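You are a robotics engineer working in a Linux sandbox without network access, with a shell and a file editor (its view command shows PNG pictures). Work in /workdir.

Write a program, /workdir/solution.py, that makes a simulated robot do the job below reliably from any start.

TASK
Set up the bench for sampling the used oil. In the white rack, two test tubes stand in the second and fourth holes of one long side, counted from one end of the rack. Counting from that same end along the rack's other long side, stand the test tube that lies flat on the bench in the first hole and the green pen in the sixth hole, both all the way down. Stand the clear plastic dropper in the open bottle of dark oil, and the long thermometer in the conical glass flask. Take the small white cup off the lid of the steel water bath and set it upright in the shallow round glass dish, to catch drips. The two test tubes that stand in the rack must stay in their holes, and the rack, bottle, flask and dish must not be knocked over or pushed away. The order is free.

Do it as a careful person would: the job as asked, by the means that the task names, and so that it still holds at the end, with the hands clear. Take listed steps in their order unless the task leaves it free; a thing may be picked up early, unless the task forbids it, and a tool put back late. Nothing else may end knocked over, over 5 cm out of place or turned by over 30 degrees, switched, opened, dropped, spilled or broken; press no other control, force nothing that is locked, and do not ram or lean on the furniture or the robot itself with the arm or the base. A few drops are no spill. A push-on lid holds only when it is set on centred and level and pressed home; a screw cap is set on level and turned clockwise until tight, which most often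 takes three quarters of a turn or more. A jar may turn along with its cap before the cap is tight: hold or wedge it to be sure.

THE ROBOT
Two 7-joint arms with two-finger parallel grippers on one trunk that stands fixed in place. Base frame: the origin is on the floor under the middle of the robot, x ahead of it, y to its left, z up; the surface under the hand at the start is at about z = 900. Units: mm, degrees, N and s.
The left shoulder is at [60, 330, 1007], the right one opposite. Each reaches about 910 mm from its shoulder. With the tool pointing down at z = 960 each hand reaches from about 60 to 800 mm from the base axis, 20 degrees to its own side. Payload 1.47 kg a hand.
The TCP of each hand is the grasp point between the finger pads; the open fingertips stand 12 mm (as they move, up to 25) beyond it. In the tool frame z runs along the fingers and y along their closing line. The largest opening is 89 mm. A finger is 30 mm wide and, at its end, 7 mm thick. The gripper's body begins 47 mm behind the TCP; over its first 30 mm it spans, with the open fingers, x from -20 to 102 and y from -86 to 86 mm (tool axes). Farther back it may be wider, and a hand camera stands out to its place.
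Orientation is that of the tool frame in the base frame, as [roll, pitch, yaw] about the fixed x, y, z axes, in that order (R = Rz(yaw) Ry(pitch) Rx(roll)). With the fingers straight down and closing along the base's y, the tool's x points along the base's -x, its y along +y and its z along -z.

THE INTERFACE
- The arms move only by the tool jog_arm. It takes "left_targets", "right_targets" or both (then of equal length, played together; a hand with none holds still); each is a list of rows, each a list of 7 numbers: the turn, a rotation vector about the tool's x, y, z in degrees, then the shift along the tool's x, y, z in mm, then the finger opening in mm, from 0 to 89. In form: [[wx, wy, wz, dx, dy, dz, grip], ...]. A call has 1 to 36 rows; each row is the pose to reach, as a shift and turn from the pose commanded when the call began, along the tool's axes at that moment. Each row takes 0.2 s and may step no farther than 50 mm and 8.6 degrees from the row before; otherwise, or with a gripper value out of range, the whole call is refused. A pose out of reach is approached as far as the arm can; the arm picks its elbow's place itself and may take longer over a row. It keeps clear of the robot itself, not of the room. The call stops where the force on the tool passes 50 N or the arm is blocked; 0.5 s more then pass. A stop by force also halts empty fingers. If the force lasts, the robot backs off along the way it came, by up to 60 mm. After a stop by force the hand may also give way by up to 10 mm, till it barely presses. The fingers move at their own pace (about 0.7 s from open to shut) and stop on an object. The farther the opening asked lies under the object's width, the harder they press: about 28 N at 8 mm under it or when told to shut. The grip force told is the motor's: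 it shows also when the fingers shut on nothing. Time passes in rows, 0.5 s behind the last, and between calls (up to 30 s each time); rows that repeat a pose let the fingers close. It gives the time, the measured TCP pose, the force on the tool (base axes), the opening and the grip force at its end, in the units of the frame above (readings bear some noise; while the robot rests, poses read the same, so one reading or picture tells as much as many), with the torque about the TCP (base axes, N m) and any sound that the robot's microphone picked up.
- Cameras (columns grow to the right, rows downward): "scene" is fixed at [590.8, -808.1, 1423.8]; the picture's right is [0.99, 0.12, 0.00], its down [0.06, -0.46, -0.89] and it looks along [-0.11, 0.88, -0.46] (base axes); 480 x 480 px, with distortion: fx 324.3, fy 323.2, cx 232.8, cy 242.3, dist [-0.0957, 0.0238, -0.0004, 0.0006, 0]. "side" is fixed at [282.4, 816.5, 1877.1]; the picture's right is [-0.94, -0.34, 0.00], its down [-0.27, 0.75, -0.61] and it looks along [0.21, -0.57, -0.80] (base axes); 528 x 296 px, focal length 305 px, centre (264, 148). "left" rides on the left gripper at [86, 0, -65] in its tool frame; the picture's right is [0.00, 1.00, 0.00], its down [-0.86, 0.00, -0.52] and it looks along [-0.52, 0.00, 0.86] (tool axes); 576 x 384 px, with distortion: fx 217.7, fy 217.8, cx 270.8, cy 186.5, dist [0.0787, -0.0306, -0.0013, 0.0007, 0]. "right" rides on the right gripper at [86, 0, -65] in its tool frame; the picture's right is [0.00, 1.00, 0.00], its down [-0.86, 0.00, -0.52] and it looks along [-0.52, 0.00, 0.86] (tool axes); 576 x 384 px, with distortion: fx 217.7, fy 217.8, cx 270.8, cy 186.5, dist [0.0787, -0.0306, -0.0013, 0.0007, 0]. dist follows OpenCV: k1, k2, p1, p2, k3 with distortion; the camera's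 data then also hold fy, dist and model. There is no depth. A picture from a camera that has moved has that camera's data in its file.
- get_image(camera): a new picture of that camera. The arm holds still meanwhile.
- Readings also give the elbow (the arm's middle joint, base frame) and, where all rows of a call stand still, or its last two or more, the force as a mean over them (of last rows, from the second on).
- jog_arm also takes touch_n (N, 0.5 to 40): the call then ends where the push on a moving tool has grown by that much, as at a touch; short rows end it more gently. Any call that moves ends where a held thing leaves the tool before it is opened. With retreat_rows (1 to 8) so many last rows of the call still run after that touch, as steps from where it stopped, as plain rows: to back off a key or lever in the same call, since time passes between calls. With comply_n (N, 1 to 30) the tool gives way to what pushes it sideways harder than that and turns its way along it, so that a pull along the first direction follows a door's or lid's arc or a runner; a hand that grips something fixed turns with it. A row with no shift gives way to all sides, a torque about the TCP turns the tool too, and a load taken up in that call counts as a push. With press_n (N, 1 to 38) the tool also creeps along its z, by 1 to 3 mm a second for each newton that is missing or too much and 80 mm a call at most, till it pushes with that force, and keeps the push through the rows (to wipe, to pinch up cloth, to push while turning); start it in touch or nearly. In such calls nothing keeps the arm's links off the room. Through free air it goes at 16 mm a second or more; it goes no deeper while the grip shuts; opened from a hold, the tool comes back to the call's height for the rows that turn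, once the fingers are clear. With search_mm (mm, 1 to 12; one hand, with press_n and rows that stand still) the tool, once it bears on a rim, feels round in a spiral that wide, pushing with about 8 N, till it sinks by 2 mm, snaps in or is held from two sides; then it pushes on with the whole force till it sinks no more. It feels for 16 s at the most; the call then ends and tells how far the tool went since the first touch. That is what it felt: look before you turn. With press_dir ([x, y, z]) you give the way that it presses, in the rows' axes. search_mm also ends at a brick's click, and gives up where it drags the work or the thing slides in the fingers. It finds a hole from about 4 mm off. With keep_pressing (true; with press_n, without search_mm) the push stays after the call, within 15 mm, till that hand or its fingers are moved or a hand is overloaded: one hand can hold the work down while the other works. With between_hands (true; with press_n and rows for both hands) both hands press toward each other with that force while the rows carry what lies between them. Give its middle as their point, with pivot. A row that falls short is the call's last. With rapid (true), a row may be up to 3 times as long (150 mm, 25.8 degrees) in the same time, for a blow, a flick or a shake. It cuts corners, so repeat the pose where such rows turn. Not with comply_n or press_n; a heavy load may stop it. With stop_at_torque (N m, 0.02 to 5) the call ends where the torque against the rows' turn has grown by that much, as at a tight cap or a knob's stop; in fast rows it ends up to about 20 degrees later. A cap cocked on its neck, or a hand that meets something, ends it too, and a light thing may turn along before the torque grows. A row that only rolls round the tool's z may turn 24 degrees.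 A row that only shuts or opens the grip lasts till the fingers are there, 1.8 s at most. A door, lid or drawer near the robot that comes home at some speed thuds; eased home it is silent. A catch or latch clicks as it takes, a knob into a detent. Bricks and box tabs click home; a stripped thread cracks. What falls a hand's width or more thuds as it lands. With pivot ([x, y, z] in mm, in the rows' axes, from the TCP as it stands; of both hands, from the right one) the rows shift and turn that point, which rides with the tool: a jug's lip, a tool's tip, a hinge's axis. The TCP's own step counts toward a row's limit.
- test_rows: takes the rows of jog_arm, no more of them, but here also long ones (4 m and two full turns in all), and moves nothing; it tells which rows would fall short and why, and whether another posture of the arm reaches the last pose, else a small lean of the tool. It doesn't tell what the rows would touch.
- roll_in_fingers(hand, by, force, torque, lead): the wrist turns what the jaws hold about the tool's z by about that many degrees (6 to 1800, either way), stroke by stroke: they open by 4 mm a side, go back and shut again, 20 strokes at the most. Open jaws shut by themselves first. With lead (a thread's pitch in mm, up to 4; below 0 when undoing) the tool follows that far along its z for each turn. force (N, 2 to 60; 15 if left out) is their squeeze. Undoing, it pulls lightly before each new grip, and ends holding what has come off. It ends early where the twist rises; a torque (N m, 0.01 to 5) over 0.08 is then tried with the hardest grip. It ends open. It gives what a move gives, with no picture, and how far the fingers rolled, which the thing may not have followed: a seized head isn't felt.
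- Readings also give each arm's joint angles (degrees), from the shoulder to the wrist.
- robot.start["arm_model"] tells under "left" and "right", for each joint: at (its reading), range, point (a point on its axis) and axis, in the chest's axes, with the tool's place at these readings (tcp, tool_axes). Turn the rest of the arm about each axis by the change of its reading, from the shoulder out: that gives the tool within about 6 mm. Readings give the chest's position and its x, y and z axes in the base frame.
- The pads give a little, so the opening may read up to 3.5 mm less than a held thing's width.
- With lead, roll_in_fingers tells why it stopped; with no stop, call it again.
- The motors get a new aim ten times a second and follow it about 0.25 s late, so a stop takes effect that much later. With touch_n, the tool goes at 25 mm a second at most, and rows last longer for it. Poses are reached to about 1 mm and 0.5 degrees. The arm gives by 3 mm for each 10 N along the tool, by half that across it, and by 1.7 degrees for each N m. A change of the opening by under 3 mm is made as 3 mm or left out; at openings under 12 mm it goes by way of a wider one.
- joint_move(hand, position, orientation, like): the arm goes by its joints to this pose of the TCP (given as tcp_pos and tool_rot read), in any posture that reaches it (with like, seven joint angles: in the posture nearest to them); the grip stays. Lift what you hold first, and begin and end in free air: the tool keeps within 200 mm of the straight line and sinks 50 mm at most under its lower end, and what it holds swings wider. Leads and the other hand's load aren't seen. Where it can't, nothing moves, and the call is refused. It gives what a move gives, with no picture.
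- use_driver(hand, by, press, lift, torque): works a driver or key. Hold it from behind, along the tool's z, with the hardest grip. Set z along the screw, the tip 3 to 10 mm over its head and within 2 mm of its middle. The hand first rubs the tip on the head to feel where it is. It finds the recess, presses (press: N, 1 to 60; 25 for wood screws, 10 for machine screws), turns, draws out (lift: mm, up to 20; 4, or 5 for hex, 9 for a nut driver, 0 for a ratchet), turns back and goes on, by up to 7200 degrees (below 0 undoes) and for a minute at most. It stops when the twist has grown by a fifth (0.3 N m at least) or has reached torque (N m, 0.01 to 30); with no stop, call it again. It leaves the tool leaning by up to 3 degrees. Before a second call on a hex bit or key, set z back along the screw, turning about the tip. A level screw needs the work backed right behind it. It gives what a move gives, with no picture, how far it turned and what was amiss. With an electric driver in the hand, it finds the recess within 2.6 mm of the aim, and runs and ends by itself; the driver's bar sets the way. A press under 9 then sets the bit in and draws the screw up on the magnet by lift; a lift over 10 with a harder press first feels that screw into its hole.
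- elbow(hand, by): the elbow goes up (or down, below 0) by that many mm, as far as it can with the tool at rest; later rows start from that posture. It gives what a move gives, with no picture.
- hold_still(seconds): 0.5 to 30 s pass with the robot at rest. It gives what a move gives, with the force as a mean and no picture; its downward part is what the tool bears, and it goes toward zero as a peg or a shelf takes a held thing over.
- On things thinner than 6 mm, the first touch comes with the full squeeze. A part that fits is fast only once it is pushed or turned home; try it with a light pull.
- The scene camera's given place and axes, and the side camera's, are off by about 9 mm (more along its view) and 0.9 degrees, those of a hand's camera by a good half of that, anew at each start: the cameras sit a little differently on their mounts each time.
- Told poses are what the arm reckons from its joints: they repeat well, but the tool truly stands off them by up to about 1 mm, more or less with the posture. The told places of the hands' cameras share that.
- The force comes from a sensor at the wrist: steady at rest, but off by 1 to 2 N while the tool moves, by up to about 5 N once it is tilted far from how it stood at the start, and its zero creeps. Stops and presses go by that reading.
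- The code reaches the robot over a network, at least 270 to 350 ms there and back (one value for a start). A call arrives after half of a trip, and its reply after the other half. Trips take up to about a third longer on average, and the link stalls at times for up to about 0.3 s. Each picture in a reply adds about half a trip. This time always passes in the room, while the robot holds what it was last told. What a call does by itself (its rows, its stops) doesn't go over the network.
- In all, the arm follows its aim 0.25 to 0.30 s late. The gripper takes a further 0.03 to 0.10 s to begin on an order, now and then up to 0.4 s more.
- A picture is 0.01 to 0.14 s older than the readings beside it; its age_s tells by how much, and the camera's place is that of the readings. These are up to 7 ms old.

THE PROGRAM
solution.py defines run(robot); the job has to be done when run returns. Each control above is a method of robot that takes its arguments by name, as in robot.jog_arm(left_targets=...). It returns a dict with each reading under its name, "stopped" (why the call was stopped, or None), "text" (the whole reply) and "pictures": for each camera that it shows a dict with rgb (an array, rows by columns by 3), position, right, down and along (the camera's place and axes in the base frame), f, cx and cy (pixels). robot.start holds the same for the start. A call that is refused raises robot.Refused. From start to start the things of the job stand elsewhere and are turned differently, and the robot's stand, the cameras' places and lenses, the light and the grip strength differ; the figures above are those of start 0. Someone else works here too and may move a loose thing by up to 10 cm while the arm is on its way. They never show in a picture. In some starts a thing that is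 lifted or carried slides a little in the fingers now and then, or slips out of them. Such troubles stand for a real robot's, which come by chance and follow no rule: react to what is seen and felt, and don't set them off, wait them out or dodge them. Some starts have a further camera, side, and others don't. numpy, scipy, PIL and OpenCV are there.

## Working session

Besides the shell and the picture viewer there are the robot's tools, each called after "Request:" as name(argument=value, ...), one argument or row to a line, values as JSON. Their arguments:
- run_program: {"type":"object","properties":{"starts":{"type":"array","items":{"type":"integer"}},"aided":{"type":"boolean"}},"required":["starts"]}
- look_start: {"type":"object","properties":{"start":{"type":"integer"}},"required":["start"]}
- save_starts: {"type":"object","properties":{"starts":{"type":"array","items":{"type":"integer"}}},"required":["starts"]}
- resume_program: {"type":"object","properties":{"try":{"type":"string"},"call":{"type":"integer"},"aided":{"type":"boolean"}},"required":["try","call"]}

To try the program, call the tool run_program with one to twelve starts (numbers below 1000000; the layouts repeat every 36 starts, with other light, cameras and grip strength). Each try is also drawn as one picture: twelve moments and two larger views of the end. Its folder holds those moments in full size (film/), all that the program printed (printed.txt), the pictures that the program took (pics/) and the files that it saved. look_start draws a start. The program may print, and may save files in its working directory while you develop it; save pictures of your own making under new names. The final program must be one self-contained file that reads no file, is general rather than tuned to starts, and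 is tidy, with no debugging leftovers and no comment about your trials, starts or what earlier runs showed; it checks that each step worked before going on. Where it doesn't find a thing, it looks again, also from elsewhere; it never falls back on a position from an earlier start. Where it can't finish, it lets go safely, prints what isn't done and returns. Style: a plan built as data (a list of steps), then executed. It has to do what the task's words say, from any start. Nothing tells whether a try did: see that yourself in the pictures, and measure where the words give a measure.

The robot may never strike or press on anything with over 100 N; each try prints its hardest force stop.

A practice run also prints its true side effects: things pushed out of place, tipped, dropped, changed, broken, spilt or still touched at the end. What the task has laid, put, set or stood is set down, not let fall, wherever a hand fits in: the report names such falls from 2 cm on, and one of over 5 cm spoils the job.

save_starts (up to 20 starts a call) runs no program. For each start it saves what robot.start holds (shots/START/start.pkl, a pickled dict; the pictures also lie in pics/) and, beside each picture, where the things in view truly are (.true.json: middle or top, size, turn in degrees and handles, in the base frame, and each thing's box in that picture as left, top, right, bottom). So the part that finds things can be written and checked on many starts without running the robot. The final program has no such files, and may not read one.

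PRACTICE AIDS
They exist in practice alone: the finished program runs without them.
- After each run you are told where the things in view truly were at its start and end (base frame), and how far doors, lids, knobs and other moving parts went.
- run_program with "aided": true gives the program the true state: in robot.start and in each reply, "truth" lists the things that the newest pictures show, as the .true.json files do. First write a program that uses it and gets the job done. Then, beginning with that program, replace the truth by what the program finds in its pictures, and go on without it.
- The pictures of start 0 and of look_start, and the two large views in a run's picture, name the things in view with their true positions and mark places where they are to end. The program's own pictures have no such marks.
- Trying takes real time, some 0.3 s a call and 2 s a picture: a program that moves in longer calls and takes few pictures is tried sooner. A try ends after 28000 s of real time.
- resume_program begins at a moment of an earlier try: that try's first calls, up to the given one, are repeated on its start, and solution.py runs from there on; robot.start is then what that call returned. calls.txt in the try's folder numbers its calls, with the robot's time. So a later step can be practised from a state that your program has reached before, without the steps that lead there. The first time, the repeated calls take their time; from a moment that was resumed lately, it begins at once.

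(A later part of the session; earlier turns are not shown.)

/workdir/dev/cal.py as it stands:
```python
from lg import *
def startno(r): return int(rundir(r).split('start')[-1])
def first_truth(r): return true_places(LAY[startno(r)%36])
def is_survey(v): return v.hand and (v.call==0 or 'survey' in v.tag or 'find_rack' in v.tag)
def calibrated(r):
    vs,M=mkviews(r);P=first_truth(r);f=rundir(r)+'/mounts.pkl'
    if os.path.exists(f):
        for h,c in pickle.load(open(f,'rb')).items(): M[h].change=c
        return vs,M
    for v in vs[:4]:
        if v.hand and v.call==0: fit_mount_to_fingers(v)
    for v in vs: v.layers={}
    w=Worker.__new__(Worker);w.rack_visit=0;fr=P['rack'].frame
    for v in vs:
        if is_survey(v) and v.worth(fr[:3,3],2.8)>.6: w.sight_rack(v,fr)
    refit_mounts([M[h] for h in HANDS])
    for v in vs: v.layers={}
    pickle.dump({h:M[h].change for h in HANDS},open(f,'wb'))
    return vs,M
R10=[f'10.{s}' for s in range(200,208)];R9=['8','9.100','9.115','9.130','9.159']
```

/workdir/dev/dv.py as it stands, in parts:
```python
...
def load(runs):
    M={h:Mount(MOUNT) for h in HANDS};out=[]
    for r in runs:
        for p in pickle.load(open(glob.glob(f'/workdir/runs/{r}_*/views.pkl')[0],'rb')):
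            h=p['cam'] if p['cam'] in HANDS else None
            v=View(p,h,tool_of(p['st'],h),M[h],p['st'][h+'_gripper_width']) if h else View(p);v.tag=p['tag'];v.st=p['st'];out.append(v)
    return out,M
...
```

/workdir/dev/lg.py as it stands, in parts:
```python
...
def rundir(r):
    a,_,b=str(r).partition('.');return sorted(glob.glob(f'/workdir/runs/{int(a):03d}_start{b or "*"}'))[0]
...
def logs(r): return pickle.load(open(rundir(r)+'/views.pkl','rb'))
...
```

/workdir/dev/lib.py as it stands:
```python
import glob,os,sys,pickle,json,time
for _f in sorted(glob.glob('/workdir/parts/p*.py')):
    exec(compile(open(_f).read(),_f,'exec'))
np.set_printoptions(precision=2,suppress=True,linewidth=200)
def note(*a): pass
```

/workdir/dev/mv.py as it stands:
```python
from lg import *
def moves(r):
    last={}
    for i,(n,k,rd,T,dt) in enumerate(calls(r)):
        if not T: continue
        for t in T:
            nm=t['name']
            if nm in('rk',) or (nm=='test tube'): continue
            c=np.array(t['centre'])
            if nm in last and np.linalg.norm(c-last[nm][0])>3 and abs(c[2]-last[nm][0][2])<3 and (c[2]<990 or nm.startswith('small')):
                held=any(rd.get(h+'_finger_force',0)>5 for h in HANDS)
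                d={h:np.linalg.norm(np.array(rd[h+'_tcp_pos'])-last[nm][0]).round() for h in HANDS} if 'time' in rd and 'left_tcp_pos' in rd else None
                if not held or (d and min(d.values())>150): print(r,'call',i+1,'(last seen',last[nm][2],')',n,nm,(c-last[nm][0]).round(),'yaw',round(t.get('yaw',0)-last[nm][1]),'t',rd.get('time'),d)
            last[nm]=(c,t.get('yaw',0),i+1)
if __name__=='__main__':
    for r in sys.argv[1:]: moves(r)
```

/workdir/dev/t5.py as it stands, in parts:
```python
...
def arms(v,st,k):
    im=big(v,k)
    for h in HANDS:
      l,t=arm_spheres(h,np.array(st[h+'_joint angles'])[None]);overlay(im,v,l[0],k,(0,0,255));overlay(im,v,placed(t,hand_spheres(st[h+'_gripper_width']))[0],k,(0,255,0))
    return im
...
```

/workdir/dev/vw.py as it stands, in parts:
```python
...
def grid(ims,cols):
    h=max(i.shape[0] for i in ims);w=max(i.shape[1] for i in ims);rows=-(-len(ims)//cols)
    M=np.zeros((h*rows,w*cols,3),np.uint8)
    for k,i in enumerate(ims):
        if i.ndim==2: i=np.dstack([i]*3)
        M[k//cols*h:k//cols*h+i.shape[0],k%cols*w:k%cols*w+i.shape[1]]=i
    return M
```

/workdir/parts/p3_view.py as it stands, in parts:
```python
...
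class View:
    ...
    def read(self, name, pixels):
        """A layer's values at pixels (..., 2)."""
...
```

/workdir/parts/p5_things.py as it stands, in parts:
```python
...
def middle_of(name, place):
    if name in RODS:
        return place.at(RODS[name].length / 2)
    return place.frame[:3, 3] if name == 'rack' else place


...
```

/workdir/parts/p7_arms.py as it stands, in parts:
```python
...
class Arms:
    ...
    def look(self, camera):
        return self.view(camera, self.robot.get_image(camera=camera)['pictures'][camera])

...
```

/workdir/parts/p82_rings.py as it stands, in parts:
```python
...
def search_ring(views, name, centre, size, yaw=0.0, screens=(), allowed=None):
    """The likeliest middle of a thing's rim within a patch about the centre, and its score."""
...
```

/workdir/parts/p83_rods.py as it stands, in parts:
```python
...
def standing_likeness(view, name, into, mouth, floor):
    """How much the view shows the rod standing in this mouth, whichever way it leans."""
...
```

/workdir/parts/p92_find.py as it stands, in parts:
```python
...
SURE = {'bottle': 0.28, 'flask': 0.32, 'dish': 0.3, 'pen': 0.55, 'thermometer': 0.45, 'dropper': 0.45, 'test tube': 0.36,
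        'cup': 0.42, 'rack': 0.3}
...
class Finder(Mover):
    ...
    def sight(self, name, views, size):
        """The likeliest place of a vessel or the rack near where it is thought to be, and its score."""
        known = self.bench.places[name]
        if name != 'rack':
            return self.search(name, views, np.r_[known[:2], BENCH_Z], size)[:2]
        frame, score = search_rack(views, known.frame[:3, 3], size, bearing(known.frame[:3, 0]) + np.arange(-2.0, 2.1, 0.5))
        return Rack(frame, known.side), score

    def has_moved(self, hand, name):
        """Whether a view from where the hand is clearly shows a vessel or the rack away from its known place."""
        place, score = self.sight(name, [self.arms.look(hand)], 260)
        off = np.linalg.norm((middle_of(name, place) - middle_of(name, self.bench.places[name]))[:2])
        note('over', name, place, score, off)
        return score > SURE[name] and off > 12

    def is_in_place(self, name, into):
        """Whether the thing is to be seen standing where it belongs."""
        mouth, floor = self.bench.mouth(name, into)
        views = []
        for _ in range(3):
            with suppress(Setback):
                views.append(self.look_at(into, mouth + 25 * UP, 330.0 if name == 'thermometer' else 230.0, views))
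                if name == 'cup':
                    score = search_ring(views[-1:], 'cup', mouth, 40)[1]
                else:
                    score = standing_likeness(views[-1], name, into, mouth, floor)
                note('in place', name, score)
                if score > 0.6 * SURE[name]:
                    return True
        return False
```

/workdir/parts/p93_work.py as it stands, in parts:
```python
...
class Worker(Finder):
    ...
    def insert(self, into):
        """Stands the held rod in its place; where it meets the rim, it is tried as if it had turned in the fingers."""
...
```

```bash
            try: r=getattr(s.robot,n)(**k)
            except s.robot.Refused as e: s.calls.append((n,k,{'refused':str(e)},None,0));lib.note('refused',n,str(e)[:40]);raise
            s.truth=r.get('truth',s.truth);s.n+=1;s.time=r.get('time',s.time)
            s.calls.append((n,k,{a:b for a,b in r.items() if a not in('pictures','truth')},r.get('truth'),time.time()-t))
            if r.get('stopped') and 'as was asked' not in r['stopped']: lib.note('STOP',r['stopped'][:160])
            return r
        return f
def start_no(): return int(os.getcwd().split('start')[-1])
LOG=[];NOTES=[];TAP=[]
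_view=Arms.view
def view(self,camera,picture):
    v=_view(self,camera,picture);tap=TAP[0]
    LOG.append(dict(picture=picture,hand=v.hand,tool=v.tool,opening=v.opening,load=v.load,truth=tap.truth,call=tap.n,joints={h:self.joints(h) for h in HANDS},hold=W and W[0].hold and dict(name=W[0].hold.name,grasp=W[0].hold.grasp,rod=W[0].hold.rod),tag=' '.join(f.name for f in traceback.extract_stack()[-7:-2])));return v
Arms.view=view
W=[];_init=Worker.__init__
def init(s,r): _init(s,r);W.append(s)
Worker.__init__=init
def fmt(name,x):
    T=true_places(TAP[0].truth or LAY[start_no()%36]) if name else {}
    if isinstance(x,Rack):
        t=true_places(LAY[start_no()%36])['rack'];return 'e%.1f'%max(np.linalg.norm(x.hole(k,False)-t.hole(k,False)) for k in(1,6))
    if isinstance(x,Rod):
        if name not in T: return 'e?'
        b=T[name];d=middle_of(name,x)-middle_of(name,b);return 'e%.0f,%.1f,%.0fd'%(d@b.axis,d@np.cross(UP,b.axis),wrap(bearing(x.axis)-bearing(b.axis)))
    if isinstance(x,np.ndarray): return 'e%.1f'%np.linalg.norm((x-T[name])[:2]) if name in T else 'e?'
    if isinstance(x,Grasp): return 'g%.0f p%.0f%s%s'%(x.grip,x.pitch,' cf'*x.camera_at_foot,' r%.0f'%x.roll if x.roll else '')
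    if isinstance(x,float): return '%.2f'%x if abs(x)<1 else '%.1f'%x
    return str(x)
def note(*a):
    name=next((x for x in a if isinstance(x,str) and x in SURE),None)
    NOTES.append('%d v%d t%.0f '%(TAP[0].n,len(LOG)-1,TAP[0].time)+' '.join(fmt(name,x) for x in a))
    open('notes.txt','w').write('\n'.join(NOTES)+'\n')
    if a[0] in('SETBACK','STOP','missed'): print(NOTES[-1])
lib.note=note
def run(robot):
    tap=Tap(robot);TAP[:]=[tap];W.clear();LOG.clear();NOTES.clear();t0=time.time()
    try: lib.run(tap)
    finally:
        pickle.dump(LOG,open('views.pkl','wb'));pickle.dump(tap.calls,open('calls.pkl','wb'))
        if W: pickle.dump({h:W[0].arms.mounts[h].change for h in HANDS},open('mounts.pkl','wb'))
        print('real',round(time.time()-t0),'in calls',round(sum(c[4] for c in tap.calls)))
E
echo "def note(*a): pass" >> dev/lib.py
cat > solution.py <<'E'
import sys
sys.path.insert(0,'/workdir/dev')
from aid import run
E
cd dev; cat > u7.py <<'E'
from cal import *
for r in R9:
    vs,M=calibrated(r);T=first_truth(r);w=Finder.__new__(Finder);w.bench=B=Bench(room_of(startno(r)));B.places.update({n:T[n] for n in('rack','bottle','flask','dish')});out=[]
    for i,v in enumerate(vs):
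        if not v.hand: continue
        if 'relocate' in v.tag or 'hover_check' in v.tag:
            mid=lambda n:middle_of(n,T[n]);n=min(('rack','bottle','flask','dish'),key=lambda n:np.linalg.norm((mid(n)-apply(v.camera,[0,0,210 if 'relocate' in v.tag else 150]))[:2]) if 'relocate' in v.tag else np.linalg.norm((mid(n)-v.tool[:3,3])[:2]))
            p,s=w.sight(n,[v],30 if 'relocate' in v.tag else 260);out.append('%s%s %.2f e%.1f'%('R' if 'relocate' in v.tag else 'h',n[0],s,np.linalg.norm((middle_of(n,p)-mid(n))[:2])))
    fin=[v for v in vs if v.tag.endswith('run look_at')]
    for n,into in(('test tube','rack'),('pen','rack'),('dropper','bottle'),('thermometer','flask'),('cup','dish')):
        m,f=B.mouth(n,into);sc=lambda v:standing_likeness(v,n,into,m,f) if n!='cup' else search_ring([v],'cup',m,40)[1]
        best=lambda V:sorted(V,key=lambda v:-v.worth(m,5)*v.sees(m+20*UP))
        out.append('%s %.2f/%.2f'%(n[:3],sc(best(fin)[0]) if fin else -1,max(sc(v) for v in best([v for v in vs if is_survey(v) or 'find_all' in v.tag and v.hand])[:3])))
    print(r,' | '.join(out))
E
python u7.py
```

```text
8 Rr 0.51 e1.6 | hr 0.25 e61.2 | Rr 0.49 e1.5 | hr 0.35 e58.9 | Rb 0.08 e2.1 | hb 0.07 e2.0 | Rd 0.70 e1.0 | Rf 0.39 e1.9 | hf 0.01 e169.2 | tes 0.42/0.12 | pen 0.63/0.02 | dro 0.60/0.31 | the 0.17/0.19 | cup 0.72/0.06
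9.100 Rr 0.52 e1.4 | hr 0.08 e139.1 | Rr 0.63 e3.6 | hb 0.08 e130.7 | Rd 0.69 e2.5 | Rf 0.59 e1.0 | hf 0.09 e5.6 | tes 0.32/0.11 | pen 0.01/0.02 | dro 0.31/0.56 | the 0.43/0.02 | cup 0.47/0.09
9.115 Rr 0.61 e1.6 | hr 0.07 e70.4 | Rb 0.59 e1.1 | hb 0.05 e150.1 | Rd 0.73 e0.7 | Rf 0.34 e1.6 | hf 0.00 e163.5 | tes 0.15/0.16 | pen 0.01/0.01 | dro 0.37/0.49 | the 0.33/0.05 | cup 0.34/0.13
9.130 Rr 0.53 e0.7 | hr 0.07 e96.3 | Rr 0.67 e0.8 | hr 0.25 e28.6 | Rb 0.61 e1.6 | hb 0.10 e4.4 | Rd 0.74 e1.8 | Rf 0.54 e1.2 | hf 0.12 e32.1 | tes 0.27/0.09 | pen 0.62/0.03 | dro 0.40/0.50 | the 0.51/0.02 | cup 0.22/0.07
9.159 Rr 0.60 e2.3 | hr 0.05 e171.7 | Rr 0.64 e0.6 | hr 0.46 e31.1 | Rb 0.47 e1.7 | hb 0.10 e81.9 | Rd 0.76 e1.2 | Rf 0.37 e0.6 | hf 0.13 e134.4 | tes 0.16/0.10 | pen 0.40/0.02 | dro 0.35/0.43 | the 0.58/0.05 | cup 0.28/0.07
```

```bash
cd /workdir; cat > dev/ed.py <<'E'
def sub(p,*pairs):
    p='/workdir/parts/'+p if not p.startswith('/') else p
    s=open(p).read()
    for a,b in pairs:
        assert s.count(a)>=1,(p,a)
        s=s.replace(a,b)
    open(p,'w').write(s)
E
cd dev; python - <<'E'
from ed import sub
sub('p92_find.py',("""        place, score = self.sight(name, [self.arms.look(hand)], 260)
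        off = np.linalg.norm((middle_of(name, place) - middle_of(name, self.bench.places[name]))[:2])
        note('over', name, place, score, off)
        return score > SURE[name] and off > 12
""","""        views = [self.arms.look(hand)]
        here, about = self.sight(name, views, 20)[1], self.sight(name, views, 260)[1]
        note('over', name, here, about)
        return about > max(SURE[name], 2.0 * here + 0.1)
"""),
("""                if name == 'cup':
                    score = search_ring(views[-1:], 'cup', mouth, 40)[1]
                else:
                    score = standing_likeness(views[-1], name, into, mouth, floor)
                note('in place', name, score)
                if score > 0.6 * SURE[name]:
""","""                if name in ('cup', 'test tube'):
                    score = search_ring(views[-1:], 'cup' if name == 'cup' else 'standing tube', mouth, 28)[1]
                else:
                    score = standing_likeness(views[-1], name, into, mouth, floor)
                note('in place', name, score)
                if score > 0.55 * SURE[name]:
"""))
E
cd ..; python -c "
import sys;sys.path.insert(0,'dev');import solution"
```

```text
(no output)
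```

Request:
run_program(
  starts=[300,301,302,305],
  aided=true,
)

```text
start 300: the program ran to its end; ended at 469 s after 232 calls; force stops 0; side effects: none; picture: runs/011_start300/film.png
truly, at the start (base frame, mm): pen middle [588.0, -188.0, 905.0], turned 151.0 degrees; rk top [730.0, -198.0, 904.0], turned -98.0 degrees; dropper middle [423.0, -332.0, 907.0], turned -16.0 degrees; used engine oil bottle middle [655.0, -323.0, 966.0], turned 135.0 degrees; lab thermometer middle [445.0, 53.0, 905.0], turned 98.0 degrees; conical flask middle [867.0, -293.0, 972.0], turned 6.0 degrees; test tube middle [517.0, 85.0, 908.0], turned -99.0 degrees; rk top [750.0, -48.0, 904.0], turned -98.0 degrees; small white cup middle [620.0, 635.0, 1198.0], turned -90.0 degrees; petri dish middle [413.0, 433.0, 907.0], turned -26.0 degrees; test tube middle [775.0, -79.0, 979.0], turned 136.0 degrees; test tube middle [767.0, -138.0, 979.0], turned 136.0 degrees
truly, at the end (base frame, mm): pen middle [724.0, -190.0, 974.0], turned -49.0 degrees; rk top [730.0, -197.0, 904.0], turned -98.0 degrees; dropper middle [652.0, -323.0, 981.0], turned 32.0 degrees; used engine oil bottle middle [655.0, -323.0, 966.0], turned 135.0 degrees; lab thermometer middle [878.0, -292.0, 1053.0], turned -4.0 degrees; conical flask middle [867.0, -293.0, 972.0], turned 6.0 degrees; test tube middle [745.0, -45.0, 979.0], turned 164.0 degrees; rk top [750.0, -48.0, 904.0], turned -98.0 degrees; small white cup middle [414.0, 436.0, 915.0], turned 134.0 degrees; petri dish middle [413.0, 433.0, 907.0], turned -26.0 degrees; test tube middle [775.0, -78.0, 979.0], turned 136.0 degrees; test tube middle [767.0, -138.0, 979.0], turned 136.0 degrees
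truly, parts that move: rotameter valve turns from 0 (shut) to 270 (open) degrees: 0 at the start, 0 to 0 on the way, 0 at the end; air pump knob turns from 0 (shut) to 270 (open) degrees: 0 at the start, 0 to 0 on the way, 0 at the end; centrifuge lid turns from 0 (shut) to 100 (open) degrees: -0 at the start, -0 to -0 on the way, -0 at the end; centrifuge speed knob turns from 0 (shut) to 270 (open) degrees: 0 at the start, 0 to 0 on the way, 0 at the end; centrifuge power button slides from 0 (shut) to 2 (open) mm: -0 at the start, -0 to -0 on the way, -0 at the end; warming bath socket flap turns from 0 (shut) to 115 (open) degrees: 28.3 at the start, 28.3 to 28.3 on the way, 28.3 at the end; warming bath switch turns from -10 (shut) to 10 (open) degrees: 10 at the start, 10 to 10 on the way, 10 at the end; centre boss thumb screw turns from 0 (shut) to 180 (open) degrees: -0 at the start, -0 to -0 on the way, -0 at the end
175 v60 t347 SETBACK Setback the cup is not to be seen
real 697 in calls 615

start 301: the program ran to its end; ended at 479 s after 218 calls; force stops 0; side effects: none; picture: runs/011_start301/film.png
truly, at the start (base frame, mm): pen middle [579.0, -279.0, 905.0], turned -173.0 degrees; rk top [800.0, -115.0, 904.0], turned -24.0 degrees; dropper middle [517.0, -198.0, 907.0], turned 31.0 degrees; used engine oil bottle middle [872.0, -208.0, 966.0], turned -71.0 degrees; lab thermometer middle [420.0, 34.0, 905.0], turned -85.0 degrees; conical flask middle [715.0, -293.0, 972.0], turned -103.0 degrees; test tube middle [521.0, -5.0, 908.0], turned 97.0 degrees; rk top [661.0, -55.0, 904.0], turned -24.0 degrees; small white cup middle [620.0, 685.0, 1198.0], turned -90.0 degrees; petri dish middle [405.0, 430.0, 907.0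], turned -119.0 degrees; test tube middle [698.0, -39.0, 979.0], turned -150.0 degrees; test tube middle [753.0, -63.0, 979.0], turned -150.0 degrees
truly, at the end (base frame, mm): pen middle [794.0, -114.0, 975.0], turned -22.0 degrees; rk top [800.0, -115.0, 904.0], turned -24.0 degrees; dropper middle [871.0, -207.0, 981.0], turned 0.0 degrees; used engine oil bottle middle [872.0, -208.0, 966.0], turned -71.0 degrees; lab thermometer middle [708.0, -285.0, 1054.0], turned 126.0 degrees; conical flask middle [715.0, -293.0, 972.0], turned -103.0 degrees; test tube middle [665.0, -54.0, 979.0], turned 7.0 degrees; rk top [662.0, -55.0, 904.0], turned -24.0 degrees; small white cup middle [406.0, 429.0, 915.0], turned 135.0 degrees; petri dish middle [405.0, 430.0, 907.0], turned -119.0 degrees; test tube middle [698.0, -39.0, 979.0], turned -149.0 degrees; test tube middle [753.0, -63.0, 979.0], turned -150.0 degrees
truly, parts that move: warming bath socket flap turns from 0 (shut) to 115 (open) degrees: 28.3 at the start, 28.3 to 28.3 on the way, 28.3 at the end; rotameter valve turns from 0 (shut) to 270 (open) degrees: 0 at the start, 0 to 0 on the way, 0 at the end; warming bath switch turns from -10 (shut) to 10 (open) degrees: 10 at the start, 10 to 10 on the way, 10 at the end; air pump knob turns from 0 (shut) to 270 (open) degrees: 0 at the start, 0 to 0 on the way, 0 at the end; centrifuge speed knob turns from 0 (shut) to 270 (open) degrees: 0 at the start, 0 to 0 on the way, 0 at the end; centrifuge lid turns from 0 (shut) to 100 (open) degrees: -0 at the start, -0 to -0 on the way, -0 at the end; centrifuge power button slides from 0 (shut) to 2 (open) mm: -0 at the start, -0 to -0 on the way, -0 at the end; warming bath temperature knob turns from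 0 (shut) to 270 (open) degrees: 98 at the start, 98 to 98 on the way, 98 at the end
real 778 in calls 686

start 302: the program ran to its end; ended at 471 s after 215 calls; force stops 0; side effects: none; picture: runs/011_start302/film.png
truly, at the start (base frame, mm): pen middle [746.0, -338.0, 905.0], turned 0.0 degrees; rk top [630.0, -175.0, 904.0], turned -109.0 degrees; dropper middle [425.0, -432.0, 907.0], turned -37.0 degrees; used engine oil bottle middle [750.0, -412.0, 966.0], turned -176.0 degrees; lab thermometer middle [480.0, -231.0, 905.0], turned -56.0 degrees; conical flask middle [945.0, -263.0, 972.0], turned -30.0 degrees; test tube middle [576.0, 104.0, 908.0], turned -116.0 degrees; rk top [680.0, -33.0, 904.0], turned -109.0 degrees; small white cup middle [620.0, 585.0, 1198.0], turned -90.0 degrees; petri dish middle [443.0, 390.0, 907.0], turned -33.0 degrees; test tube middle [698.0, -67.0, 979.0], turned 125.0 degrees; test tube middle [678.0, -124.0, 979.0], turned 125.0 degrees
truly, at the end (base frame, mm): pen middle [622.0, -175.0, 974.0], turned -18.0 degrees; rk top [630.0, -175.0, 904.0], turned -109.0 degrees; dropper middle [748.0, -410.0, 981.0], turned -8.0 degrees; used engine oil bottle middle [750.0, -412.0, 966.0], turned -176.0 degrees; lab thermometer middle [938.0, -320.0, 1047.0], turned -175.0 degrees; conical flask middle [949.0, -319.0, 972.0], turned -30.0 degrees; test tube middle [676.0, -29.0, 979.0], turned 122.0 degrees; rk top [680.0, -33.0, 904.0], turned -109.0 degrees; small white cup middle [443.0, 392.0, 915.0], turned 150.0 degrees; petri dish middle [443.0, 390.0, 907.0], turned -33.0 degrees; test tube middle [698.0, -67.0, 979.0], turned 125.0 degrees; test tube middle [678.0, -124.0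, 979.0], turned 125.0 degrees
truly, parts that move: rotameter valve turns from 0 (shut) to 270 (open) degrees: 0 at the start, 0 to 0 on the way, 0 at the end; air pump knob turns from 0 (shut) to 270 (open) degrees: 0 at the start, 0 to 0 on the way, 0 at the end; centrifuge speed knob turns from 0 (shut) to 270 (open) degrees: 0 at the start, 0 to 0 on the way, 0 at the end; centrifuge power button slides from 0 (shut) to 2 (open) mm: -0 at the start, -0 to -0 on the way, -0 at the end; centrifuge lid turns from 0 (shut) to 100 (open) degrees: -0 at the start, -0 to -0 on the way, -0 at the end; warming bath socket flap turns from 0 (shut) to 115 (open) degrees: 28.3 at the start, 28.3 to 28.3 on the way, 28.3 at the end; warming bath switch turns from -10 (shut) to 10 (open) degrees: 10 at the start, 10 to 10 on the way, 10 at the end; centre boss wing screw turns from 0 (shut) to 180 (open) degrees: 0 at the start, 0 to 0 on the way, 0 at the end
real 760 in calls 665

start 305: the program ran to its end; ended at 788 s after 379 calls; force stops 0; side effects: none; picture: runs/011_start305/film.png
truly, at the start (base frame, mm): pen middle [669.0, -340.0, 905.0], turned -62.0 degrees; rk top [709.0, -164.0, 904.0], turned -110.0 degrees; dropper middle [636.0, -181.0, 907.0], turned -98.0 degrees; used engine oil bottle middle [546.0, -355.0, 966.0], turned -54.0 degrees; lab thermometer middle [458.0, -157.0, 905.0], turned 116.0 degrees; conical flask middle [889.0, -210.0, 972.0], turned 15.0 degrees; test tube middle [494.0, 94.0, 908.0], turned 180.0 degrees; rk top [761.0, -23.0, 904.0], turned -110.0 degrees; small white cup middle [620.0, 635.0, 1198.0], turned -90.0 degrees; petri dish middle [596.0, 159.0, 907.0], turned 89.0 degrees; test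 tube middle [779.0, -58.0, 979.0], turned 124.0 degrees; test tube middle [758.0, -115.0, 979.0], turned 124.0 degrees
truly, at the end (base frame, mm): pen middle [701.0, -165.0, 974.0], turned -6.0 degrees; rk top [709.0, -164.0, 904.0], turned -110.0 degrees; dropper middle [545.0, -352.0, 981.0], turned -39.0 degrees; used engine oil bottle middle [546.0, -355.0, 966.0], turned -54.0 degrees; lab thermometer middle [900.0, -207.0, 1053.0], turned 21.0 degrees; conical flask middle [889.0, -210.0, 972.0], turned 15.0 degrees; test tube middle [756.0, -20.0, 979.0], turned 157.0 degrees; rk top [761.0, -23.0, 904.0], turned -110.0 degrees; small white cup middle [595.0, 157.0, 915.0], turned -120.0 degrees; petri dish middle [596.0, 159.0, 907.0], turned 89.0 degrees; test tube middle [779.0, -58.0, 979.0], turned 124.0 degrees; test tube middle [758.0, -115.0, 979.0], turned 124.0 degrees
truly, parts that move: warming bath socket flap turns from 0 (shut) to 115 (open) degrees: 28.3 at the start, 28.3 to 28.3 on the way, 28.3 at the end; air pump knob turns from 0 (shut) to 270 (open) degrees: 0 at the start, 0 to 0 on the way, 0 at the end; centrifuge lid turns from 0 (shut) to 100 (open) degrees: -0 at the start, -0 to -0 on the way, -0 at the end; centrifuge speed knob turns from 0 (shut) to 270 (open) degrees: 0 at the start, 0 to 0 on the way, 0 at the end; centrifuge power button slides from 0 (shut) to 2 (open) mm: -0 at the start, -0 to -0 on the way, -0 at the end; centre boss thumb screw turns from 0 (shut) to 180 (open) degrees: -0 at the start, -0 to -0 on the way, -0 at the end; rotameter valve turns from 0 (shut) to 270 (open) degrees: 0 at the start, 0 to 0 on the way, 0 at the end; warming bath switch turns from -10 (shut) to 10 (open) degrees: 10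 at the start, 10 to 10 on the way, 10 at the end
118 v37 t267 missed dropper -1.7
142 v45 t321 missed dropper -1.6
156 v49 t352 missed dropper -1.6
170 v53 t380 missed dropper -2.0
184 v57 t409 missed dropper -1.8
198 v61 t437 missed dropper -1.7
203 v63 t445 SETBACK Setback there is no way to take the dropper
212 v65 t466 missed dropper -1.5
236 v73 t516 missed dropper -1.7
321 v101 t672 SETBACK Setback the cup is not to be seen
real 1166 in calls 1016
```

```bash
cd /workdir/dev; cat > nt.sh <<'E'
# notes of a run, compact
cut -d' ' -f2,4- /workdir/runs/$(printf %03d ${1%.*})_start${1#*.}/notes.txt | grep -E "${2:-.}" | sed 's/test tube/tube/; s/thermometer/ther/; s/dropper/drop/; s/left to go/LEFT/' | tr '\n' '|'; echo
E
chmod +x nt.sh; for s in 300 302; do ./nt.sh 11.$s; echo; done; ./nt.sh 11.305 | cut -c1-3500; python mv.py 11.302 2>&1 | tail -8
```

```text
v14 rack 0.64|v17 standing tubes 0.66|v17 bottle e2.1 0.52 1.0|v17 flask e2.1 0.42 1.0|v17 dish e1.8 0.45 1.0|v17 pen e1,-0.4,1d 0.78 0.27|v17 ther e5,-1.1,-0d 0.61 0.25|v17 drop e-11,-3.0,1d 0.56 0.25|v17 tube e1,-2.4,0d 0.57 0.24|v17 grasp tube 14.8 left g122 p15|v18 lies tube e-1,1.6,-1d 0.77 1.0 4.3|v19 lies tube e-11,3.3,-4d 0.32 1.0 10.5|v21 tube e-2,1.5,-0d 0.76 0.31|v21 grasp tube 14.9 left g122 p15|v22 lies tube e-1,1.4,-0d 0.79 1.0 1.5|v23 lies tube e-12,6.6,-1d 0.08 1.0 13.0|v23 grip tube -1.6 16.0|v24 stands rack e2.2 0.64 0.79|v25 over rack 0.13 0.13|v26 LEFT tube 0.00 -2.0|v27 in place tube 0.20|v27 grasp pen 13.8 right g114 p0|v28 lies pen e-2,0.1,0d 0.80 1.0 3.0|v29 lies pen e-3,-0.9,0d 0.80 1.0 1.8|v29 grip pen -0.90 12.1|v30 stands rack e0.5 0.49 2.2|v31 over rack 0.01 0.02|v32 LEFT pen 0.00 -2.7|v33 in place pen 0.52|v33 grasp drop 27.9 right g137 p0|v34 lies drop e-2,2.5,0d 0.47 1.0 10.5|v35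 lies drop e5,0.8,1d 0.63 1.0 7.7|v35 grasp drop 29.8 right g137 p0|v36 lies drop e2,2.3,1d 0.56 1.0 3.3|v37 lies drop e5,0.3,1d 0.61 1.0 3.6|v37 grip drop -1.2 12.8|v38 stands bottle e2.8 0.52 1.2|v39 over bottle 0.00 0.09|v40 LEFT drop 0.00 -2.6|v41 in place drop 0.34|v42 cup e2.2 0.34 1.0|v43 cup e1.4 0.40 1.0|v44 cup e0.6 0.34 1.0|v45 cup e0.7 0.27 1.0|v46 cup e232.0 0.08 1.0|v47 cup e358.9 0.07 1.0|v59 cup e428.1 0.03 1.0|v60 cup e1180.8 0.03 1.0|v60 SETBACK Setback the cup is not to be seen|v61 cup e2.0 0.42 1.0|v61 cup left 45|v62 stands cup e1.5 0.71|v63 stands cup e0.7 0.73|v64 stands dish e0.7 0.60 1.8|v65 over dish 0.00 0.13|v65 LEFT cup -0.72|v66 in place cup 0.60|v66 grasp ther 21.4 right g255 p0|v67 lies ther e0,2.4,-0d 0.73 1.0 5.7|v68 lies ther e0,0.9,-1d 0.65 0.78 1.5|v68 grip ther -1.1 10.8|v68 refused joint_move it found no way there; nothing moved|v69 stands flask e1.5 0.48 0.86|v69 refused joint_move it found no way there; nothing moved|v70 over flask 0.00 0.00|v71 LEFT ther 0.00 2.6|v72 in place ther 0.55|

v14 rack 0.63|v17 standing tubes 0.75|v17 bottle e1.2 0.51 1.0|v17 flask e0.5 0.26 1.0|v18 flask e0.4 0.27 1.0|v19 flask e0.3 0.29 1.0|v20 flask e0.4 0.30 1.0|v20 dish e1.9 0.56 1.0|v20 pen e-3,0.2,-0d 0.83 0.29|v20 ther e2,1.5,0d 0.80 0.34|v20 drop e-8,-1.1,0d 0.65 0.31|v20 tube e0,-0.8,-0d 0.58 0.22|v20 grasp tube 19.3 left g122 p15|v21 lies tube e14,-0.4,1d 0.24 1.0 13.5|v22 lies tube e-7,4.9,2d 0.24 1.0 21.7|v24 tube e0,0.6,-1d 0.53 0.19|v24 grasp tube 19.1 left g122 p15|v25 lies tube e21,-0.1,0d 0.33 1.0 21.0|v27 tube e0,0.6,-0d 0.49 0.16|v27 grasp tube 19.4 left g122 p15|v28 lies tube e17,-0.4,0d 0.34 1.0 16.5|v29 lies tube e-4,5.0,1d 0.19 1.0 6.3|v29 grip tube -1.4 16.1|v30 stands rack e1.3 0.58 0.90|v31 over rack 0.14 0.14|v32 LEFT tube 0.00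 -2.4|v33 in place tube 0.15|v34 in place tube 0.46|v34 grasp pen 24.6 right g114 p45 cf|v35 lies pen e-0,-0.9,-0d 0.86 1.0 3.2|v36 lies pen e-2,-1.8,-1d 0.86 1.0 1.8|v36 grip pen -1.4 12.1|v37 stands rack e0.9 0.65 1.5|v38 over rack 0.53 0.53|v39 LEFT pen 0.00 -1.6|v40 in place pen 0.48|v40 grasp drop 29.1 right g137 p0|v41 lies drop e-4,0.7,0d 0.71 1.0 4.8|v42 lies drop e-2,-0.3,0d 0.61 1.0 1.8|v42 grip drop -1.3 12.7|v42 refused joint_move it found no way there; nothing moved|v43 stands bottle e2.2 0.60 2.0|v44 over bottle 0.00 0.00|v45 LEFT drop 0.00 -3.2|v46 in place drop 0.49|v47 cup e1.7 0.31 1.0|v48 cup e0.7 0.41 1.0|v49 cup e0.7 0.52 1.0|v49 cup left 45|v50 stands cup e2.0 0.72|v51 stands cup e1.9 0.73|v52 stands dish e1.4 0.75 2.2|v53 over dish 0.00 0.14|v53 LEFT cup -0.82|v54 in place cup 0.65|v54 grasp ther 23.4 right g195 p24|v55 lies ther e1,-0.0,0d 0.64 0.75 2.1|v56 lies ther e1,-0.5,-0d 0.82 1.0 0.50|v56 grip ther -1.1 10.8|v57 stands flask e0.8 0.56 0.35|v58 over flask 0.08 0.12|v59 LEFT ther 0.00 0.19|v60 in place ther 0.51|

v15 rack 0.64|v18 standing tubes 0.90|v18 bottle e0.9 0.43 1.0|v18 flask e1.5 0.53 1.0|v18 dish e1.7 0.63 1.0|v18 pen e0,0.3,-0d 0.78 0.27|v18 ther e1,1.5,0d 0.56 0.25|v18 drop e-1,-0.5,1d 0.70 0.34|v18 tube e57,2.4,2d 0.41 0.28|v18 grasp tube 23.1 right g110 p0|v19 lies tube e60,-0.1,1d 0.52 1.0 4.0|v20 lies tube e48,0.0,-1d 0.38 1.0 12.0|v22 tube e1,0.8,-0d 0.46 0.31|v22 grasp tube 22.6 left g122 p15|v23 lies tube e-2,-1.2,-0d 0.35 1.0 3.6|v24 lies tube e-1,0.3,-0d 0.38 1.0 2.1|v24 grip tube -1.7 16.0|v25 stands rack e1.8 0.55 1.3|v26 over rack 0.10 0.10|v27 LEFT tube 0.00 -1.3|v28 in place tube 0.18|v29 in place tube 0.51|v29 grasp pen 15.9 right g114 p0|v30 lies pen e-1,-1.2,0d 0.81 1.0 2.1|v31 lies pen e-3,-1.2,-0d 0.78 1.0 1.5|v31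 grip pen -1.9 12.0|v32 stands rack e2.6 0.53 3.0|v33 over rack 0.00 0.02|v34 LEFT pen 0.00 -3.1|v35 in place pen 0.54|v35 grasp drop inf None None|v35 shift drop 39.9 right g54 p-20|v36 lies drop e-1,-0.4,1d 0.74 1.0 0.10|v37 lies drop e-1,-0.9,2d 0.56 1.0 0.50|v37 grip drop -1.7 6.8|v37 missed drop -1.7|v39 drop e-1,2.0,-2d 0.66 0.31|v39 grasp drop inf None None|v39 shift drop 39.1 right g78 p-20 cf|v40 lies drop e1,0.5,1d 0.79 0.95 2.1|v41 lies drop e-13,-1.1,1d 0.39 1.0 13.6|v43 drop e-2,2.8,-2d 0.65 0.31|v43 grasp drop inf None None|v43 shift drop 39.4 right g78 p-20|v44 lies drop e-1,-0.7,1d 0.70 1.0 3.8|v45 lies drop e-1,-1.2,1d 0.62 1.0 0.50|v45 grip drop -1.6 7.2|v45 missed drop -1.6|v47 drop e-1,2.4,-2d 0.65 0.30|v47 grasp drop inf None None|v47 shift drop 39.9 right g54 p-20|v48 lies drop e-1,-0.6,2d 0.71 1.0 3.0|v49 lies drop e-1,-0.1,2d 0.57 1.0 0.50|v49 grip drop -1.6 6.8|v49 missed drop -1.6|v51 drop e-2,2.9,-3d 0.68 0.35|v51 grasp drop inf None None|v51 shift drop 40.1 right g54 p-20|v52 lies drop e-2,-0.6,1d 0.73 1.0 3.5|v53 lies drop e-2,-0.6,1d 0.58 1.0 0.01|v53 grip drop -2.0 6.8|v53 missed drop -2.0|v55 drop e-1,3.1,-3d 0.66 0.29|v55 grasp drop inf None None|v55 shift drop 40.3 right g54 p-20|v56 lies drop e-1,0.1,1d 0.70 1.0 3.0|v57 lies drop e-1,-0.4,1d 0.56 1.0 0.50|v57 grip drop -1.8 6.8|v57 missed drop -1.8|v59 drop e-0,3.4,-2d 0.66 0.31|v59 grasp drop inf None None|v59 shift drop 41.2 right g54 p-20 cf|v60 lies drop e-0,1.0,1d 0.83 1.0 2.5|v61 lies drop e-3,-0.5,2d 0.52 1.0 3.3|v61 grip drop -1.7 6.8|v61 missed drop -1.7|v63 drop e-2,3.1,-3d 0.65 0.30|v63 SETBACK Setback there is no way to take the drop|v63 grasp drop inf None None|v63 shift drop 41.4 right g54 p-20 cf|v64 lies drop e-3,1.6,0d 0.78 1.0 2.2|v65 lies drop e-3,-0.4,2d 0.55 1.0 2.0|v65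 grip drop -1.5 6.8|v65 missed drop -1.5|v67 drop e-1,2.0,-3d 0.66 0.34|v67 grasp drop inf None None|v67 shift drop 41.6 right g54 p-20 cf|v68 lies drop e-2,0.9,0d 0.78 1.0 1.9|v69 lies drop e-14,-0.5,1d 0.43 1.0 12.1|v71 drop e-1,2.8,-3d 0.64 0.29|v71 grasp drop inf None None|v71 shift drop 41.5 right g54 p-20 cf|v72 lies drop e0,1.4,0d 0.79 1.0 2.0|v73 lies drop e-15,-0.5,1d 0.39 1.0 15.1|v73 grip drop -1.7 7.2|v73 missed drop -1.7|v75 drop e-1,2.0,-0d 0.66 0.32|v75 grasp drop 33.9 left g137 p25|v76 lies drop e-4,-0.6,0d 0.60 1.0 4.0|v77 lies drop e2,-0.6,0d 0.40 1.0 6.0|v77 grip drop -1.7 12.8|v77 refused joint_move it found no way there; nothing moved|v78 stands bottle e0.8 0.41 1.6|v79 over bottle 0.07 0.10|v80 LEFT drop 0.00 121.1|v81 LEFT drop 9.0 -3.5|v82 in place drop 0.38|v83 cup e1.7 0.36 1.0|v84 cup e1.3 0.42 1.0|v85 cup e1.3 0.38 1.0|v86 cup e1.3 0.29 1.0|v87 cup e276.7 0.09 1.0|v88 cup e354.0 0.07 1.0|v100 cup e286.7 0.03
11.302 call 27 (last seen 26 ) joint_move conical flask [  4. -56.   0.] yaw 0 t 47.5 {'left': np.float64(1130.0), 'right': np.float64(179.0)}
11.302 call 125 (last seen 124 ) jog_arm pen [-2.  3.  0.] yaw 1 t 287.4 {'left': np.float64(863.0), 'right': np.float64(64.0)}
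11.302 call 126 (last seen 125 ) jog_arm pen [-7. -1. -1.] yaw 49 t 289.8 {'left': np.float64(860.0), 'right': np.float64(160.0)}
```

```bash
cd /workdir/dev; cat > sv.py <<'E'
# show views: sv.py "[(run,idx),...]" cols scale
from cal import *
ims=[];cache={}
for r,i in eval(sys.argv[1]):
    if r not in cache: cache[r]=logs(r)
    l=cache[r][i];k=float(sys.argv[3]);im=cv2.resize(np.ascontiguousarray(l['picture']['rgb'][...,::-1]),None,fx=k,fy=k,interpolation=cv2.INTER_AREA);cv2.putText(im,f'{r} v{i} {l["hand"]}',(3,12),0,.4,(0,0,255));ims.append(im)
cv2.imwrite('a.png',grid(ims,int(sys.argv[2])))
E
python sv.py "[('11.300',19),('11.302',21),('11.302',29),('11.305',19),('11.300',42),('11.300',45),('11.302',47),('11.305',86),('11.305',41)]" 3 0.8 && echo ok
```

```text
Traceback (most recent call last):
  File "/workdir/dev/sv.py", line 5, in <module>
    if r not in cache: cache[r]=logs(r)
                                ~~~~^^^
  File "/workdir/dev/lg.py", line 5, in logs
    def logs(r): return pickle.load(open(rundir(r)+'/views.pkl','rb'))
                        ~~~~~~~~~~~^^^^^^^^^^^^^^^^^^^^^^^^^^^^^^^^^^^
AttributeError: Can't get attribute 'Robot' on <module '__main__' from '/workdir/dev/sv.py'>
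```

```bash
cd /workdir/dev; sed -i 's/hold=W and W\[0\].hold/hold=bool(W) and W[0].hold/' aid.py; cat > fixlog.py <<'E'
from lg import *
class D:
    def __init__(s,*a,**k): pass
    def __setstate__(s,st): pass
class U(pickle.Unpickler):
    def find_class(s,m,n):
        if m.startswith('numpy') or n in('Grasp','Rod'): return super().find_class(m,n)
        return D
for s in(300,301,302,305):
    f=rundir(f'11.{s}')+'/views.pkl';L=U(open(f,'rb')).load()
    for l in L:
        if isinstance(l['hold'],list): l['hold']=None
    pickle.dump(L,open(f,'wb'))
E
python fixlog.py; python sv.py "[('11.300',19),('11.302',21),('11.302',29),('11.305',19),('11.300',42),('11.300',45),('11.302',47),('11.305',86),('11.305',41)]" 3 0.8 && echo ok; du -sh ../runs; df -h /workdir | tail -1
```

```text
ok
772M	../runs
/dev/vda        252G  2.3G   79G   3% /
```

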